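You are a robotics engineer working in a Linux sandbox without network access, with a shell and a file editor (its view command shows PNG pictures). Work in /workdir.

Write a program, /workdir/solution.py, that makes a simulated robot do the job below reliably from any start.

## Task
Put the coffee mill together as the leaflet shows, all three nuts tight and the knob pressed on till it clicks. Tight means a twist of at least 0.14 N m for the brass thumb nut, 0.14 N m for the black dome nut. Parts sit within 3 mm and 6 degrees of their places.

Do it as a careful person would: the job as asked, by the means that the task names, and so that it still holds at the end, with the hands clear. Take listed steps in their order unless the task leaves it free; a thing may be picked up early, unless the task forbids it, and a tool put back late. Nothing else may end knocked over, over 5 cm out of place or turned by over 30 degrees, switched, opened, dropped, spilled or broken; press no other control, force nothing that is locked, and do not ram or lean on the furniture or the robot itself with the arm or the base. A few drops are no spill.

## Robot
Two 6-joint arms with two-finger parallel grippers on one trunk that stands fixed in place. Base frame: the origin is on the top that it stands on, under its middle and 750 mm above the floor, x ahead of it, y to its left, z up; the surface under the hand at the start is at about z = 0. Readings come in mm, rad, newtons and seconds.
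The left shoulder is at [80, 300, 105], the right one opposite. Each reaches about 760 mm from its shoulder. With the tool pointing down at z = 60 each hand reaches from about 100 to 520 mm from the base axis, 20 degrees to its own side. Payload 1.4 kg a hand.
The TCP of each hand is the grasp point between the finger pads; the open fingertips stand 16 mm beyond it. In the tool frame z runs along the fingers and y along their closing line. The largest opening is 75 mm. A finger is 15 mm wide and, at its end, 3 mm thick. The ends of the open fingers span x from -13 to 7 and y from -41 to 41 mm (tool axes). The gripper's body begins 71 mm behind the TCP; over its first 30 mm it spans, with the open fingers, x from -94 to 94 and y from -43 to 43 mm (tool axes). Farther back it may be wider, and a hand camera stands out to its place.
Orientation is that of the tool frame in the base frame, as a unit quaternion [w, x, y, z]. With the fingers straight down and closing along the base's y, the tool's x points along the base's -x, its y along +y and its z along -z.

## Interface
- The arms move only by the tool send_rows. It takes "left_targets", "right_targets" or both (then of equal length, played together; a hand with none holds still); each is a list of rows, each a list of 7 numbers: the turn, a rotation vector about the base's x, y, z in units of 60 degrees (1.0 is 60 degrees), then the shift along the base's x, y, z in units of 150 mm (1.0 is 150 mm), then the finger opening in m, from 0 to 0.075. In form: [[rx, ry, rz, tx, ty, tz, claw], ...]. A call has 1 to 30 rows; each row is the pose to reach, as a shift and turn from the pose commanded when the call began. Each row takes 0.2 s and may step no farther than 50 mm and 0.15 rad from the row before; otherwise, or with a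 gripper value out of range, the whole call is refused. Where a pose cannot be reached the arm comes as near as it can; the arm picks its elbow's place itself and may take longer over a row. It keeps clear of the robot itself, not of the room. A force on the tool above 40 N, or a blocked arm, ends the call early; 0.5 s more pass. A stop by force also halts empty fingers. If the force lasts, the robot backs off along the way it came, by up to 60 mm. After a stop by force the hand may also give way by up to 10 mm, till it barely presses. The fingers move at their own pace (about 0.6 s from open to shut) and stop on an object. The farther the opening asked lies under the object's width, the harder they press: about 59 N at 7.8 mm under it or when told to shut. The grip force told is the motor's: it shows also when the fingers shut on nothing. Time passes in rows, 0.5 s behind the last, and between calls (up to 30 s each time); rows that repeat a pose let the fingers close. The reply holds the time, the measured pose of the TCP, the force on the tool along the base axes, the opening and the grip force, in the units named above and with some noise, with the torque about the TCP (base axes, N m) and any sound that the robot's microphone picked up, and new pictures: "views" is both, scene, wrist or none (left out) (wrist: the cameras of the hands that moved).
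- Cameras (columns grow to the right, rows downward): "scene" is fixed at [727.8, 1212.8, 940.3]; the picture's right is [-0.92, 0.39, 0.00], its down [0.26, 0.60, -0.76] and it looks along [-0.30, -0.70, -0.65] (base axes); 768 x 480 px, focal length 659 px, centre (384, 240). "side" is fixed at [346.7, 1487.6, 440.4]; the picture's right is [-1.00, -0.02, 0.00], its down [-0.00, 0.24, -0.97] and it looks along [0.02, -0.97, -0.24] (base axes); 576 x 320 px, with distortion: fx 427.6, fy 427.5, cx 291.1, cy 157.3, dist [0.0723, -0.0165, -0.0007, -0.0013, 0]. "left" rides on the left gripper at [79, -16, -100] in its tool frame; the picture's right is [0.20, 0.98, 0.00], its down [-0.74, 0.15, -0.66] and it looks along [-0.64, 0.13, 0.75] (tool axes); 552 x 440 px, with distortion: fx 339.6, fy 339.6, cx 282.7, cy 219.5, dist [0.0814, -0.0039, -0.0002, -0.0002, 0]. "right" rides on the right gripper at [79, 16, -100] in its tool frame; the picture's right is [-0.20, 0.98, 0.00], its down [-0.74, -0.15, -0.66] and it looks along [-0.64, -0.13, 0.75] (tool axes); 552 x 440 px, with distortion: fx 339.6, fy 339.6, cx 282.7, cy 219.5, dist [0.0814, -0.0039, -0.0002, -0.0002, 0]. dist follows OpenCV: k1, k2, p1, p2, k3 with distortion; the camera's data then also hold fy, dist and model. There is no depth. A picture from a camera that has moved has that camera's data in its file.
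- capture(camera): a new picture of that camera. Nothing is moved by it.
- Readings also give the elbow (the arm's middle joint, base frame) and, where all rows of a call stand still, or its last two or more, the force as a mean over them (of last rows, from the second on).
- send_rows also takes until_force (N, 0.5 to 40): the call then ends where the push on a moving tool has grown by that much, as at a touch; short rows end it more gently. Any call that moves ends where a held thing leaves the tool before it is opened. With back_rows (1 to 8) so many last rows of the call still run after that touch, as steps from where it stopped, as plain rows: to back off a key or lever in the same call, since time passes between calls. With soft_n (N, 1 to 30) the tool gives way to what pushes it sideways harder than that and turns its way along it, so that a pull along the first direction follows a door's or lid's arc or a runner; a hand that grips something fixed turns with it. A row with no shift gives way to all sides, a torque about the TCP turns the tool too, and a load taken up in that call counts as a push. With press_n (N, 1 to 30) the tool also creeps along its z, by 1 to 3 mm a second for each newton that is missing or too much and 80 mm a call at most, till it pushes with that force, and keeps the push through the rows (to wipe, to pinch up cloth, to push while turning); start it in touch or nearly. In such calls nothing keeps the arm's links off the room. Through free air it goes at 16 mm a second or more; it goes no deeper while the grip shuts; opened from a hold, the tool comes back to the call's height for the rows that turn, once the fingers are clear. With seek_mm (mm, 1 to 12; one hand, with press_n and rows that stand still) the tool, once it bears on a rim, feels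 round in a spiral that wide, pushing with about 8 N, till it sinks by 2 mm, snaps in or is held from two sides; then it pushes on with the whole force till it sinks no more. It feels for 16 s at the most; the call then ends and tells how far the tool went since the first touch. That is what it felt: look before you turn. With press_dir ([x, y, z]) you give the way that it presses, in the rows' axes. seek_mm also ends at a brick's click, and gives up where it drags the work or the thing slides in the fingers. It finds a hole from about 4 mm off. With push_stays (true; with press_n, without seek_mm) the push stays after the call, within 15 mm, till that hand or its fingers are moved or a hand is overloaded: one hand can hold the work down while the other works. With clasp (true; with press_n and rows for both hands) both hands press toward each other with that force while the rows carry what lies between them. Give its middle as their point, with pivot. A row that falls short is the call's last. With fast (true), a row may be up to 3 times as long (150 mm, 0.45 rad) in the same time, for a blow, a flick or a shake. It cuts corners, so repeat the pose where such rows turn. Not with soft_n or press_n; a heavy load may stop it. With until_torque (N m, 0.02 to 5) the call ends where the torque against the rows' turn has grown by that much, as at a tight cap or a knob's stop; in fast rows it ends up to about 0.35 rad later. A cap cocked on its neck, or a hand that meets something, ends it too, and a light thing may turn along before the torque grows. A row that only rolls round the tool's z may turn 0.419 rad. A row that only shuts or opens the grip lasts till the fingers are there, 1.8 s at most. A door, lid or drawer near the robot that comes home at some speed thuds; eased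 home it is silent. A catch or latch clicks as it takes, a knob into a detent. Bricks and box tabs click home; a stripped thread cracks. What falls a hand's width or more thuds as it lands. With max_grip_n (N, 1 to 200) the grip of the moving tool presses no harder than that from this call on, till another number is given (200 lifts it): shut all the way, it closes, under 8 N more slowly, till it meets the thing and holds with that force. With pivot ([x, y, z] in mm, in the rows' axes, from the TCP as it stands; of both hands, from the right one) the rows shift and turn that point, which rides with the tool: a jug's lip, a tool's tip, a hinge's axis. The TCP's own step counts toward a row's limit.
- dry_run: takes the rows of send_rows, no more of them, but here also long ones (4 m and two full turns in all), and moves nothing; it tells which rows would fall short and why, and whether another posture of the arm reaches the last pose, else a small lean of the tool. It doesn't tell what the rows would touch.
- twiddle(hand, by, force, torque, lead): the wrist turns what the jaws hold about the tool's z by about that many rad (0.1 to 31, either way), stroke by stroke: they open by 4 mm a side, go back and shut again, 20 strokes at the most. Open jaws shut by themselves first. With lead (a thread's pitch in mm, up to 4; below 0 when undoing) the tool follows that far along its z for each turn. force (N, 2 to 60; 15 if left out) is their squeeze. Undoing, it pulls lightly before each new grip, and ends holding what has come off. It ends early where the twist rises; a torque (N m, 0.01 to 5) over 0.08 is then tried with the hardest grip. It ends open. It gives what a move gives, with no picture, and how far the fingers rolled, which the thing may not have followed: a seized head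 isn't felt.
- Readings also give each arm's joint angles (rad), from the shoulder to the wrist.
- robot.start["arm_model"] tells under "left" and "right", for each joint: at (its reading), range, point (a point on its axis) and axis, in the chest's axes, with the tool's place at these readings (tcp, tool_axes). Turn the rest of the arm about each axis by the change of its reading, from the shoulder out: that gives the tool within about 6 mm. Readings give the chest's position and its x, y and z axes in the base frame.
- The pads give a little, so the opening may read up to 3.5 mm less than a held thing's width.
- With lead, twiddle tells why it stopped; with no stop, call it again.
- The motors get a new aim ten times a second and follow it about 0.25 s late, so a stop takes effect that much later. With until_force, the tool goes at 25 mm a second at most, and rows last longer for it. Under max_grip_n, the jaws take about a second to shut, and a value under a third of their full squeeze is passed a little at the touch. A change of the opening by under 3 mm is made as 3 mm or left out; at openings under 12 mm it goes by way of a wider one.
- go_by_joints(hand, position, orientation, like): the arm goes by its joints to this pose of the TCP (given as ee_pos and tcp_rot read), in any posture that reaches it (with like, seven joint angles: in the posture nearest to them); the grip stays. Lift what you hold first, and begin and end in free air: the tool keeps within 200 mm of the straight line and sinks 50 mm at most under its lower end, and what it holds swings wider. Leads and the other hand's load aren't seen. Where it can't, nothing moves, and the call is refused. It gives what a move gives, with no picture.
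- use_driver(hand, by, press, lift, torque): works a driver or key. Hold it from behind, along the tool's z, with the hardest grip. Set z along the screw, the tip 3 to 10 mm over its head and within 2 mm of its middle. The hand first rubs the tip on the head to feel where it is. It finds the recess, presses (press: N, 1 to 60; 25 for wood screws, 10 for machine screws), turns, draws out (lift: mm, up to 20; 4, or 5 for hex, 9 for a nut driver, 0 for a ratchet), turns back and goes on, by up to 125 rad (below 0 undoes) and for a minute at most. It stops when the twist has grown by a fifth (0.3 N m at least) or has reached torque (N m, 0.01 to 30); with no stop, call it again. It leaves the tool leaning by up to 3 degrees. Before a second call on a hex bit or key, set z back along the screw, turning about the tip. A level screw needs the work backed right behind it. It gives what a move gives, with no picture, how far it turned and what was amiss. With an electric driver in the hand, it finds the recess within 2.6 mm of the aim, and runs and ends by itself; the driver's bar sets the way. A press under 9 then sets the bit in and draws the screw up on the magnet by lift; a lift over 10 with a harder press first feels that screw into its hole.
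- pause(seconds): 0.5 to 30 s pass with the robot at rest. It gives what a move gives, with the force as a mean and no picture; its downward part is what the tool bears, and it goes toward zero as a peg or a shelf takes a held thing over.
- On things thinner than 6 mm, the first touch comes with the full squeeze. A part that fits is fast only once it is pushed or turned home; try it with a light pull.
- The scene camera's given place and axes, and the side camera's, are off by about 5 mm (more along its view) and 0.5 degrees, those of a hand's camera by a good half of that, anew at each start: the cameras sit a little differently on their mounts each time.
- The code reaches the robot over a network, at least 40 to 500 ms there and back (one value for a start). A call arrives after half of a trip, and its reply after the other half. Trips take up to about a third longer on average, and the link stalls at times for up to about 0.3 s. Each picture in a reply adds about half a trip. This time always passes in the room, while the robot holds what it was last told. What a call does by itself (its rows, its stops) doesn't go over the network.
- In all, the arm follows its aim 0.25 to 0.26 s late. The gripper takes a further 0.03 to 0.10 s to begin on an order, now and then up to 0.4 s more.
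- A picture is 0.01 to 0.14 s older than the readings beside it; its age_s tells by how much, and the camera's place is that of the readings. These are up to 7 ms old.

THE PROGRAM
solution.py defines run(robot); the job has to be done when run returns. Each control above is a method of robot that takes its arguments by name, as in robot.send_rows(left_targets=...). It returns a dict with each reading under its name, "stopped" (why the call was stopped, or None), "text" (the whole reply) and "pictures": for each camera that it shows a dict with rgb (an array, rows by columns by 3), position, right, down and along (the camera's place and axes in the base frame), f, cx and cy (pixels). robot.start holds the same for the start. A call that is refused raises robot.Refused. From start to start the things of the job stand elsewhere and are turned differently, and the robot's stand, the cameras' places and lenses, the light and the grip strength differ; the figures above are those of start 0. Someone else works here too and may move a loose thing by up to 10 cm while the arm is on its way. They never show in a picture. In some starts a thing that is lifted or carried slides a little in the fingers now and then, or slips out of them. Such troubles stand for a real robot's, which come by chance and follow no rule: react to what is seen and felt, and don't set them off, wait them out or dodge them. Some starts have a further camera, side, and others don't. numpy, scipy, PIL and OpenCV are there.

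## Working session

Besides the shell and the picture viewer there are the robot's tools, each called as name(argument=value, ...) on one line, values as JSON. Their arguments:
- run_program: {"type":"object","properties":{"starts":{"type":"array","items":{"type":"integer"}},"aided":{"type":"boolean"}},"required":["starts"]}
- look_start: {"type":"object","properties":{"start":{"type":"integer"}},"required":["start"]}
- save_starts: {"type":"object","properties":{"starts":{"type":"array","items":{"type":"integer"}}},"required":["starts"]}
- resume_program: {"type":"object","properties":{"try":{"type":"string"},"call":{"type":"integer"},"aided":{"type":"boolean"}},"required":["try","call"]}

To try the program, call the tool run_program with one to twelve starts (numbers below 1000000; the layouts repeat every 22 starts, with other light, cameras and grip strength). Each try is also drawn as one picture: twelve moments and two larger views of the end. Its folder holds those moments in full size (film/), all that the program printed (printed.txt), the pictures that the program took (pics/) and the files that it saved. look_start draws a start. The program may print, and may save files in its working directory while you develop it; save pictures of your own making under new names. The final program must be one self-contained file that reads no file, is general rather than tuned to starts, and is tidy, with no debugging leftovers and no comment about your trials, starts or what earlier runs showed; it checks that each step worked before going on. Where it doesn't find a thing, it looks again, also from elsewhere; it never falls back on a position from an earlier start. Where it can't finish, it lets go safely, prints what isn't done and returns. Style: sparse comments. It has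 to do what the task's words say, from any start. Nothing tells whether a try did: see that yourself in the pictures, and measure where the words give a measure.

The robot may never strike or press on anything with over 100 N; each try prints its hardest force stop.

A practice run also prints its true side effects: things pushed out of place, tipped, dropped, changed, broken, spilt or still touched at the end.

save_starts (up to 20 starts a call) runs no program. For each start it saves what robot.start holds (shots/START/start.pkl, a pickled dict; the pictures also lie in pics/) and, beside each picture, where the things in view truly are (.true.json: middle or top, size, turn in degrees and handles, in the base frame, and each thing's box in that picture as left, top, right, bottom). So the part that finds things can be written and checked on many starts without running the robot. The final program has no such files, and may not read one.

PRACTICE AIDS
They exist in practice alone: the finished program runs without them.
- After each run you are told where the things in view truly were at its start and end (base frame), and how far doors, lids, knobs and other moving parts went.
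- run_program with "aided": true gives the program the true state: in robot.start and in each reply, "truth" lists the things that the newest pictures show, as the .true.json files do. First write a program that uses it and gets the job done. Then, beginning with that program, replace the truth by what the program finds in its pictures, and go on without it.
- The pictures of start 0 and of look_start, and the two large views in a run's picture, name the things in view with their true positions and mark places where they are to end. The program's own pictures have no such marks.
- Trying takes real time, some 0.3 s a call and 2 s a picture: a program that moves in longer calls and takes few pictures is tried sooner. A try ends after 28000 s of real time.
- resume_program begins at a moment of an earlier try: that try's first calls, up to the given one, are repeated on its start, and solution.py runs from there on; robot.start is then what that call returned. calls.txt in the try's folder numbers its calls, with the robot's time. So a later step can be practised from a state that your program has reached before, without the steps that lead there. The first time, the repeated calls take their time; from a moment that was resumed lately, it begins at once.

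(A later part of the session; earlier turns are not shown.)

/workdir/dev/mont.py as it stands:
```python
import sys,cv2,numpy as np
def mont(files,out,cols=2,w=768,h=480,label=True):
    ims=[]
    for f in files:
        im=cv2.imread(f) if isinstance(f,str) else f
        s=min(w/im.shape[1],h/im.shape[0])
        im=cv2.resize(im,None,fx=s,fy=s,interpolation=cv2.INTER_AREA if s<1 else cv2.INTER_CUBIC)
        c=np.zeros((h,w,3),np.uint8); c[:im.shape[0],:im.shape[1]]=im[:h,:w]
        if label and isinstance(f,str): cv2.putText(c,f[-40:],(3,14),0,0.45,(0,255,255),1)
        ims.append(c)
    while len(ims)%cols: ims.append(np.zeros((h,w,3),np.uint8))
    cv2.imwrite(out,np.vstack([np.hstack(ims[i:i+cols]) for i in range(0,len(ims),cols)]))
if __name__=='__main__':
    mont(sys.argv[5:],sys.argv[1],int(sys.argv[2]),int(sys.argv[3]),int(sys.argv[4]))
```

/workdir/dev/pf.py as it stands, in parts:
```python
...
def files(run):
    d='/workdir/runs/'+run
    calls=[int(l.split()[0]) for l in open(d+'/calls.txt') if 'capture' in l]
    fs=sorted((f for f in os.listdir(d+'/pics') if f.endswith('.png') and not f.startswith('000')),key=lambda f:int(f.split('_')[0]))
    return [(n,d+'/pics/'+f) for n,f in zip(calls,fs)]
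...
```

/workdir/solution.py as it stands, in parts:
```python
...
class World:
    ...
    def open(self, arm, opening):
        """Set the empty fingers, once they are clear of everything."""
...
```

```bash
cd /workdir; cmp solution.py /tmp/final_061.py && echo same; ls -d runs/061* runs/062* 2>&1 | tr '\n' ' '; echo; ls runs/062_start417 runs/062_start417/film; head -5 runs/062_start417/calls.txt | cut -c1-300; echo; grep -i -E "twiddle|click|thud|crack" runs/062_start417/calls.txt | cut -c1-330 | tail -20; echo; cat dev/pf.py; grep -n -i -E "click|twiddle|thud" solution.py
```

```text
same
ls: cannot access 'runs/061*': No such file or directory runs/062_start396 runs/062_start399 runs/062_start400 runs/062_start402 runs/062_start403 runs/062_start404 runs/062_start405 runs/062_start411 runs/062_start414 runs/062_start417 runs/062_start419 runs/062_start433 
runs/062_start417:
calls.txt
film
film.png
pics
printed.txt
solution.py

runs/062_start417/film:
00_0s.png
01_51s.png
02_133s.png
03_198s.png
04_290s.png
05_405s.png
06_564s.png
07_776s.png
08_1069s.png
09_1252s.png
10_1466s.png
11_1711s.png
1 2.0 s go_by_joints
2 4.6 s send_rows
3 5.8 s go_by_joints
4 8.2 s send_rows
5 11.0 s send_rows


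import sys,os,cv2,json,numpy as np
from mont import mont
def files(run):
    d='/workdir/runs/'+run
    calls=[int(l.split()[0]) for l in open(d+'/calls.txt') if 'capture' in l]
    fs=sorted((f for f in os.listdir(d+'/pics') if f.endswith('.png') and not f.startswith('000')),key=lambda f:int(f.split('_')[0]))
    return [(n,d+'/pics/'+f) for n,f in zip(calls,fs)]
if __name__=='__main__':
    want=[int(a) for a in sys.argv[2:]];ims=[]
    F=files(sys.argv[1])
    for w in want:
        n,f=min(F,key=lambda x:abs(x[0]-w))
        im=cv2.imread(f);s=1 if 'scene' in f else -1
        im=np.ascontiguousarray((255*(im/255.)**.75).astype('uint8')[::s,::s]);cv2.putText(im,str(n),(5,20),0,.7,(0,255,255),2);ims.append(im)
        print(n,np.round(json.load(open(f[:-3]+'json'))['position']))
    mont(ims,'/workdir/view/a.png',4,400,320)
2610:        """Push straight down, harder step by step, till the part clicks home. False if it sinks too low instead."""
2624:        return "snap" in self.arm.heard or "click" in self.arm.heard
3036:        """Press the knob on. One that sits on its pin and takes a second hard push without a click is home."""
```

View /workdir/runs/062_start417/film.png

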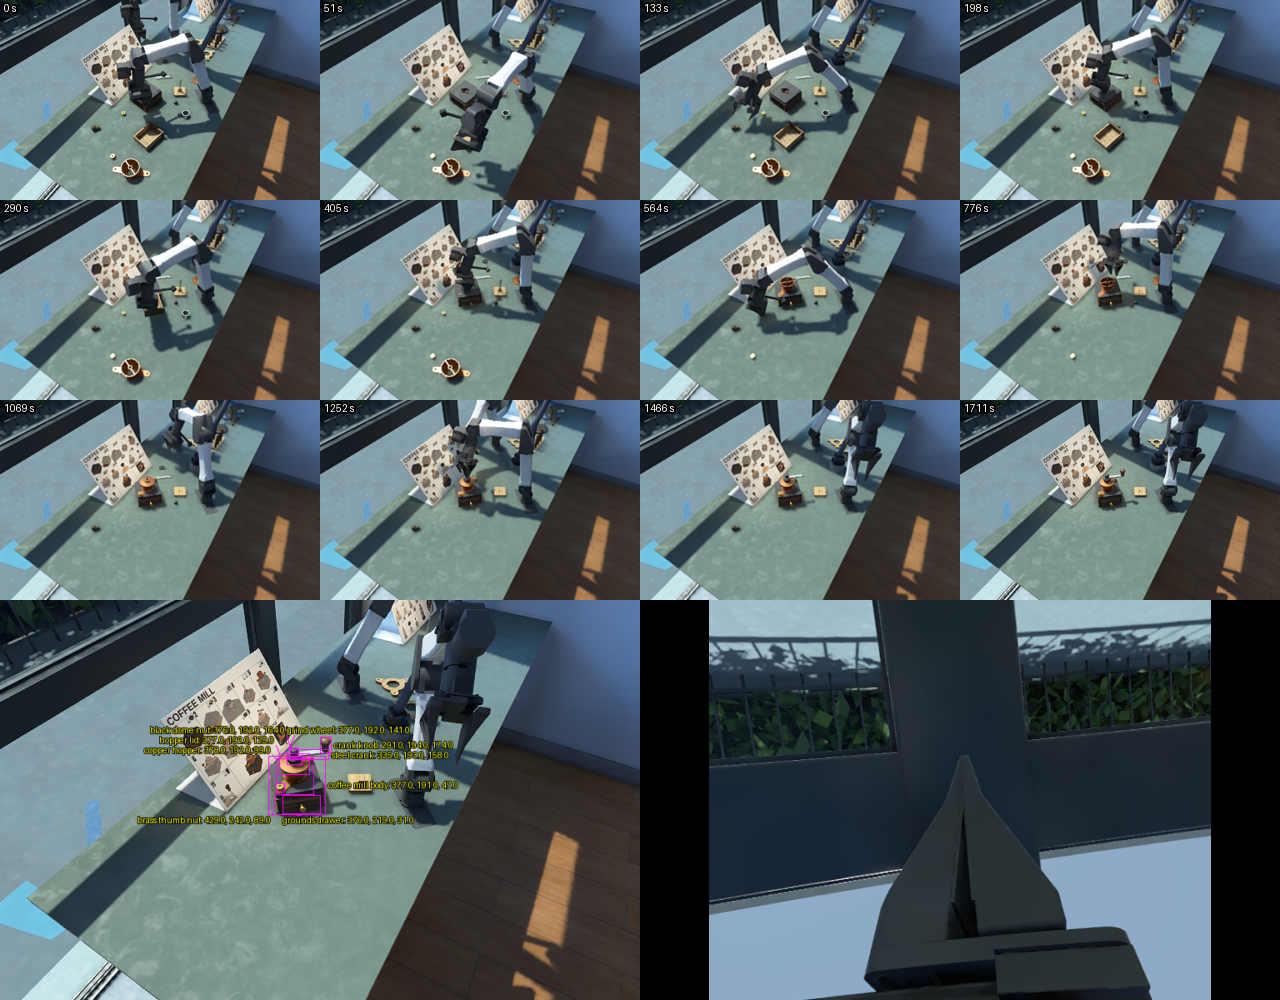

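```bash
cd /workdir; sed -n 2605,2626p solution.py; sed -n 2975,3075p solution.py; grep -n "until_torque\|def tighten\|def screw\|TIGHT" solution.py
cat > /tmp/chk.py <<'E'
import numpy as np
D={
411:[(173,30,47,165),(179,58,31,165),(174,31,73,-15),(173,31,111,0),(173,31,99,-15),(173,31,129,0),(173,31,141,0),(132,42,157,165),(236,68,89,0),(111,-5,89,0),(172,32,164,0),(89,53,173,0)],
433:[(186,14,47,165),(194,41,31,165),None,(186,15,111,0),(187,15,99,-15),(187,15,129,0),(186,15,141,0),(146,26,158,165),(249,51,89,0),(124,-21,89,0),(186,15,164,0),(104,37,174,0)],
419:[(325,312,47,180),(325,340,31,180),(325,313,73,-180),(324,314,111,0),(325,314,99,0),(325,313,129,0),(324,313,141,0),(283,314,158,-180),(376,364,89,0),(273,262,89,0),(324,314,164,0),(238,314,173,0)],
396:[(452,195,47,-41),(433,175,31,-41),(451,195,73,139),(451,194,111,0),(451,195,99,-41),(451,194,129,0),(451,194,141,0),(482,167,158,-42),(524,199,89,0),(380,190,89,0),(452,194,164,0),(515,137,174,0)],
399:[(333,325,47,14),(341,298,31,14),(332,324,73,-166),(333,324,111,0),(333,323,99,14),(333,323,129,0),(334,323,141,0),(374,333,158,13),(297,262,89,0),(370,386,89,0),(334,324,164,0),(417,343,174,0)],
400:[(307,359,47,-15),(300,332,31,-15),(306,358,73,-16),(307,357,111,0),(306,357,99,-15),(307,357,129,0),(307,357,141,0),(347,346,158,-16),(244,322,89,0),(369,394,89,0),(308,357,164,0),(390,333,173,0)],
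402:[(311,39,47,-46),(290,18,31,-46),(310,38,73,-46),(311,37,111,0),(310,38,99,-46),(311,37,129,0),(311,37,141,0),(340,7,157,-46),(382,37,89,0),(238,39,89,0),(312,36,164,0),(371,-25,173,0)],
403:[(324,276,47,180),(325,304,31,180),(324,277,73,-1),(324,277,111,0),(324,277,99,0),(324,277,129,0),(324,277,141,0),(282,277,158,180),(273,226,89,0),(375,328,89,0),(323,277,164,0),(238,277,173,0)],
404:[(267,88,47,135),(286,108,31,135),(267,89,73,135),(266,89,111,0),(267,89,99,-45),(266,89,129,0),(266,89,141,0),(237,119,157,134),(195,89,89,0),(340,89,89,0),(265,90,164,0),(206,151,172,0)],
405:[(291,12,47,134),(311,31,31,134),(291,12,73,-46),(291,13,111,0),(291,12,99,-46),(291,13,129,0),(291,13,141,0),(261,43,157,135),(364,12,89,0),(219,13,89,0),(290,14,164,0),(230,74,173,0)],
414:[(258,93,47,90),(286,92,31,90),(259,93,73,90),(259,94,111,0),(259,93,99,90),(259,94,129,0),(258,94,141,0),(259,136,158,91),(310,42,89,0),(208,144,89,0),(259,95,164,0),(258,180,173,0)],
417:[(377,191,47,179),(376,219,31,179),None,(377,192,111,0),(378,192,99,-1),(377,192,129,0),(377,192,141,0),(335,193,158,179),(325,142,89,0),(429,242,89,0),(376,192,164,0),(291,194,174,0)]}
def loc(p,o,a):
    a=np.radians(a);d=np.array(p[:2],float)-o[:2];return np.array([np.cos(a)*d[0]+np.sin(a)*d[1],-np.sin(a)*d[0]+np.cos(a)*d[1]])
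n=np.linalg.norm
for s,(b,dr,ri,sp,ho,li,wh,cr,n1,n2,do,kn) in D.items():
    L=lambda p:loc(p,b,b[3])
    print(s,'drawer',L(dr).round(1),'axis %.1f'%max(n(L(p)) for p in (ri,sp,ho,li,wh) if p),'dome/body %.1f dome/spindle %.1f'%(n(L(do)),n(loc(do,sp,0))),'nuts %.1f'%max(n(abs(L(p))-51) for p in (n1,n2)),'knob',loc(kn,do,cr[3]).round(1),kn[2],'turn',max(abs((p[3]-b[3]+90)%180-90) for p in (dr,ri,ho,cr) if p))
E
python /tmp/chk.py
cd dev; python - <<'E'
from pf import files
for r in ('062_start417','062_start433'):
    T={int(l.split()[0]):float(l.split()[1]) for l in open(f'/workdir/runs/{r}/calls.txt')}
    print(r,[(n,int(T[n])) for n,f in files(r) if 300<T[n]<600])
E
```

```text
    def withdraw(self):
        self.sink(self.seat.clear + 8)

    def press(self, lowest):
        """Push straight down, harder step by step, till the part clicks home. False if it sinks too low instead."""
        arm, point, trim = self.arm, self.thing.node.T[:3, 3], np.zeros(6)
        self.spot = self.offset()[:2]
        for force in range(4, 37, 4):
            if self.snapped() or self.offset()[2] < lowest:
                break
            q = self.joints(self.offset()[2])
            trim += 0.6 * (q - arm.q)
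            arm.play([q + trim + arm.yielded(q, -force * UP, point)], 10)
        held_up = self.offset()[2] >= lowest
        arm.play([arm.q], 12)
        return held_up or self.snapped()

    def snapped(self):
        return "snap" in self.arm.heard or "click" in self.arm.heard


            arm.line(poses[2], 8)
            arm.play([arm.q + arm.yielded(arm.q, world["body"].T[:3, 1] * beyond / 3, (0, 0, 8))], 8)
            gap = (arm.T[:3, 3] - poses[2][:3, 3]) @ -world["body"].T[:3, 1]
            drawer.put(pose(np.add(seat.place, (0, -max(gap, 0), 0))), 2 * IN_SLOT, world["body"], IN_SLOT)
            arm.line(shifted(poses[2], world["body"].T[:3, 1] * -(max(gap, 0) + 10)), 10)
            world.rise(arm, RISE)
            world.watch(arm, world["body"])
            if self.seated(arm, drawer) or self.stays(drawer):
                drawer.done = True
                return

    def take_on(self, nut):
        """Bring open fingers down round a nut, ready to turn it."""
        world, dome = self.world, nut.name == "dome"
        obstacles = world.obstacles(skip=[nut, world["crank"]] if dome else [nut])
        crank = yaw_of(world["crank"].T) if dome and not nut.fast else None
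        plan = self.planner.turning(nut, world["body"].T, obstacles, crank)
        if not plan:
            raise Stuck(f"there is no room to turn the {nut.name}")
        turning = Turning(world, nut, *plan[1:])
        turning.enter()
        return turning

    def fit_nut(self, nut):
        """Screw a nut on. The spindle would spin with the dome nut, so the other hand bars the crank's way."""
        world, seat, crank = self.world, SEATS[nut.name], self.world["crank"]
        if nut.parent is None:
            move, fitting = self.insert(nut)
            self.release(move, fitting, seat.rest)
        turning = self.take_on(nut)
        helper = world.other(turning.arm)
        if turning.post:
            world.open(helper, 0)
            world.travel(helper, helper.nearest(turning.post[0]), False)
            world.watch(helper, world["hopper"])
            helper.line(turning.post[1])
            crank.lose(crank.middle)
        tight = turning.tighten()
        nut.put(pose(seat.place), spread((0.4, 0.4, 0.3), 0.5), nut.parent, spread((1, 1, 4), 2))
        turning.leave()
        if turning.post:
            helper.line(turning.post[0], 8, 20)
            world.park(helper)
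        nut.fast = nut.done = self.seated(turning.arm, nut) and tight

    def swing_crank(self):
        """Turn the crank by its nut to where the leaflet has it."""
        world, crank = self.world, self.world["crank"]
        for _ in range(3):
            if abs(self.crank_error()) < 6 * DEG:
                return
            turning = self.take_on(world["dome"])
            turn = self.crank_error()
            try:
                turning.turn_by(turn)
            finally:
                crank.lose(crank.middle)
            turning.leave()
            self.finder.find_lost()

    def fit_knob(self, knob):
        """Press the knob on. One that sits on its pin and takes a second hard push without a click is home."""
        knob.done = knob.fast and self.stays(knob)
        if knob.done or not knob.known:
            return
        on_pin = knob.parent is not None
        if on_pin:
            move = self.grip([knob.T])
            move.goal, move.arm.heard = flat(*SEATS["knob"].place[:2], yaw_of(knob.node.T), SEATS["knob"].place[2]), ""
            self.world.attach(move.arm, knob, apply(move.G, PAD))
            fitting = Fitting(self.world, move)
        else:
            self.swing_crank()
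            move, fitting = self.insert(knob)
        try:
            if not fitting.press(-12 if on_pin else -6) and not on_pin:
                fitting.withdraw()
                fitting.parent.lose(fitting.parent.middle)
                raise Stuck("the knob has missed its seat")
            knob.fast = on_pin
        finally:
            knob.fast |= fitting.snapped()
            if move.arm.holds and (knob.fast or fitting.offset()[2] < fitting.seat.clear):
                self.release(move, fitting, 0.0 if knob.fast else fitting.offset()[2])
        knob.done = self.seated(move.arm, knob) and knob.fast

    def grip(self, way):
        """Shut the fingers on the knob where it is, in a grip that can follow these poses."""
        ways = np.array([[way[-1], lifted(way[-1], 28)]])
        move = self.planner.choose(self.world["knob"], way[-1:], ways, np.zeros(1), SEATS["knob"])
        if not move or not self.grasp(move):
            raise Stuck("the knob could not be gripped")
        return move

    def crank_error(self):
        return wrap(yaw_of(self.world["body"].T) - yaw_of(self.world["crank"].T))

    def point_crank(self):
        """Lead the crank round by its knob, toward where the leaflet has it."""
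        world, knob = self.world, self.world["knob"]
        turn, axis = np.clip(self.crank_error(), -30 * DEG, 30 * DEG), world["spindle"].T[:3, 3]
2688:        whole = arm.send(turn, fast=pace > 0.14, **({"until_torque": torque} if torque else {}))
2693:    def tighten(self):
411 drawer [  1.5 -28.6] axis 1.4 dome/body 2.2 dome/spindle 1.4 nuts 2.0 knob [85.6  1.2] 173 turn 0
433 drawer [ -0.7 -28.2] axis 1.4 dome/body 1.0 dome/spindle 0.0 nuts 1.2 knob [84.9 -0. ] 174 turn 0
419 drawer [  0. -28.] axis 2.2 dome/body 2.2 dome/spindle 0.0 nuts 1.4 knob [86. -0.] 173 turn 0
396 drawer [ -1.2 -27.6] axis 1.4 dome/body 1.0 dome/spindle 1.0 nuts 1.0 knob [85.  -0.2] 174 turn 1
399 drawer [  1.2 -28.1] axis 2.2 dome/body 1.4 dome/spindle 1.0 nuts 1.6 knob [85.1 -0.2] 174 turn 1
400 drawer [  0.2 -27.9] axis 2.2 dome/body 2.2 dome/spindle 1.0 nuts 1.2 knob [85.4 -0.5] 173 turn 1
402 drawer [  0.5 -29.7] axis 2.0 dome/body 3.2 dome/spindle 1.4 nuts 1.5 knob [84.9  0.1] 173 turn 0
403 drawer [ -1. -28.] axis 1.0 dome/body 1.4 dome/spindle 1.0 nuts 1.0 knob [85.  0.] 173 turn 1
404 drawer [  0.7 -27.6] axis 1.4 dome/body 2.8 dome/spindle 1.4 nuts 1.3 knob [84.9  0.1] 172 turn 1
405 drawer [ -0.2 -27.6] axis 1.0 dome/body 2.2 dome/spindle 1.4 nuts 1.5 knob [84.9  0. ] 173 turn 1
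414 drawer [ -1. -28.] axis 1.4 dome/body 2.2 dome/spindle 1.0 nuts 1.0 knob [85.  -0.5] 173 turn 1
417 drawer [  1.5 -28. ] axis 1.4 dome/body 1.4 dome/spindle 1.0 nuts 1.1 knob [85.  -0.5] 174 turn 0
062_start417 [(97, 310), (100, 314), (106, 325), (107, 325), (112, 333), (114, 336), (116, 338), (124, 355), (129, 370), (131, 372), (133, 375), (139, 384), (141, 389), (143, 391), (148, 397), (154, 406), (155, 407), (160, 416), (162, 418), (164, 421), (169, 429), (171, 432), (173, 435), (175, 438), (181, 447), (182, 448), (188, 461), (190, 464), (192, 467), (198, 476), (200, 481), (206, 491), (211, 497), (213, 499), (215, 502), (221, 511), (223, 516), (225, 520), (235, 532), (246, 547), (247, 548), (258, 557), (260, 559), (262, 562), (268, 571), (270, 575), (272, 578), (277, 584), (283, 593), (286, 597)]
062_start433 [(108, 306), (111, 310), (117, 320), (118, 321), (128, 334), (130, 336), (132, 338), (135, 343), (137, 350), (144, 359), (145, 359), (150, 367), (152, 369), (154, 372), (157, 377), (159, 380), (161, 383), (170, 393), (171, 394), (198, 409), (200, 411), (202, 413), (205, 418), (207, 424), (209, 427), (213, 431), (217, 436), (222, 443), (224, 445), (232, 462), (234, 469), (235, 469), (238, 480), (249, 492), (257, 502), (258, 503), (285, 515), (287, 516), (289, 519), (295, 526), (297, 530), (299, 531), (308, 542), (311, 548), (313, 550)]
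```

```bash
cd /workdir; sed -n 2676,2735p solution.py; grep -n -E "open\(|pickle|imwrite|truth|np\.load|see#" solution.py | grep -v "world.open\|def open\|self.open"; cd dev; python pf.py 062_start417 141 162 169 213; cp ../view/a.png /tmp/a1.png; python pf.py 062_start433 132 152 202 222; python -c "
import cv2,numpy as np
cv2.imwrite('/workdir/view/rings.png',np.vstack([cv2.imread('/tmp/a1.png'),cv2.imread('/workdir/view/a.png')]))"
```

```text
                break
            if arm.width < self.width + 0.55:
                return
            self.height = max(self.height, 2) + 2
        self.thing.lose(self.thing.middle)
        raise Stuck(f"the fingers have lost the {self.thing.name}")

    def stroke(self, start, end, force, pace=0.25, torque=None):
        """Turn the nut from start to end with this grip. False if the twist stopped the hand."""
        arm, middle = self.arm, (start + end) / 2
        self.grip(start, force)
        turn = self.arc(start, end, -1.0, pace)[:30]
        whole = arm.send(turn, fast=pace > 0.14, **({"until_torque": torque} if torque else {}))
        self.at = middle + rotvec(arm.T[:3, :3] @ self.tool_at(middle)[:3, :3].T)[2]
        self.height -= PITCH * (start - self.at) / (2 * PI)
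        return whole or arm.width < self.width - 4

    def tighten(self):
        """Run the nut down in a light grip, then turn it slowly in a firm one till the twist keeps stopping it."""
        strokes, stops = math.ceil(8 * 2 * PI / (self.hi - self.lo)), 0
        for _ in range(strokes):
            if not self.stroke(self.hi, self.lo, 15, torque=0.1):
                break
        for _ in range(strokes + 8):
            stops = 0 if self.stroke(self.hi, self.lo, 200, 0.12, TWIST) else stops + 1
            if stops > 2 and self.hi - self.at < 70 * DEG:
                return True
        return False

    def turn_by(self, angle):
        for part in np.diff(np.linspace(0, angle, 1 + math.ceil(abs(angle) / (self.hi - self.lo)))):
            start = min(max(self.at, self.lo - min(part, 0)), self.hi - max(part, 0))
            self.stroke(start, start + part, 27)
        self.arm.jaws(self.opening)

    def leave(self):
        self.arm.jaws(self.opening)
        self.world.rise(self.arm, 32)


# ---------------------------------------------------------------- the job

WEIGHT = 13.0
IN_SLOT = spread((0.7, 2.2, 0.25), (0.3, 0.3, 0.6))
DROOP = turned(np.eye(4), vec(0, 12.5 * DEG, 0), vec(19.5, 0, 0))


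class Job:
    def __init__(self, robot):
        self.world = World(robot)
        self.planner, self.finder, self.undo, self.unclear = Planner(self.world), Finder(self.world), {}, []
        self.troubles, self.balks, self.surveyed, self.pointings = 0, 0, False, 0

    # ------------------------------------------------------------ taking and putting down

    def grasp(self, move):
        """Shut the fingers on a thing as planned. False if it isn't where it was thought to be."""
        world, arm, thing, hold, G = self.world, move.arm, move.thing, move.hold, move.G
        was, rise = thing.T, self.planner.rise(thing)
        self.planner.tried.append(was @ G)
141 [275. 193. 191.]
162 [ 87. 204. 174.]
169 [ 85. 204. 197.]
213 [368. 442. 135.]
132 [ 243. -376.  113.]
152 [  32. -188.  177.]
202 [ 97. 443. 109.]
222 [ 96.  87. 209.]
```

View /workdir/view/rings.png

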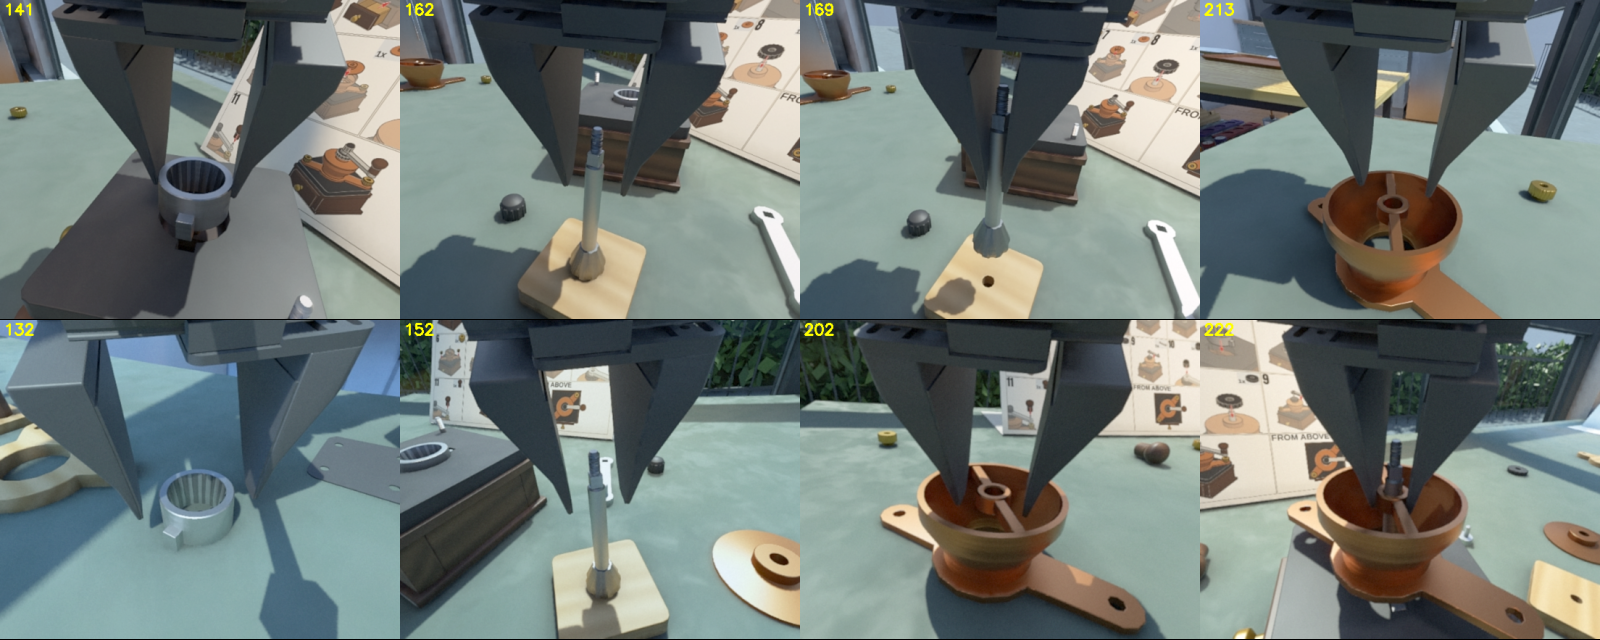

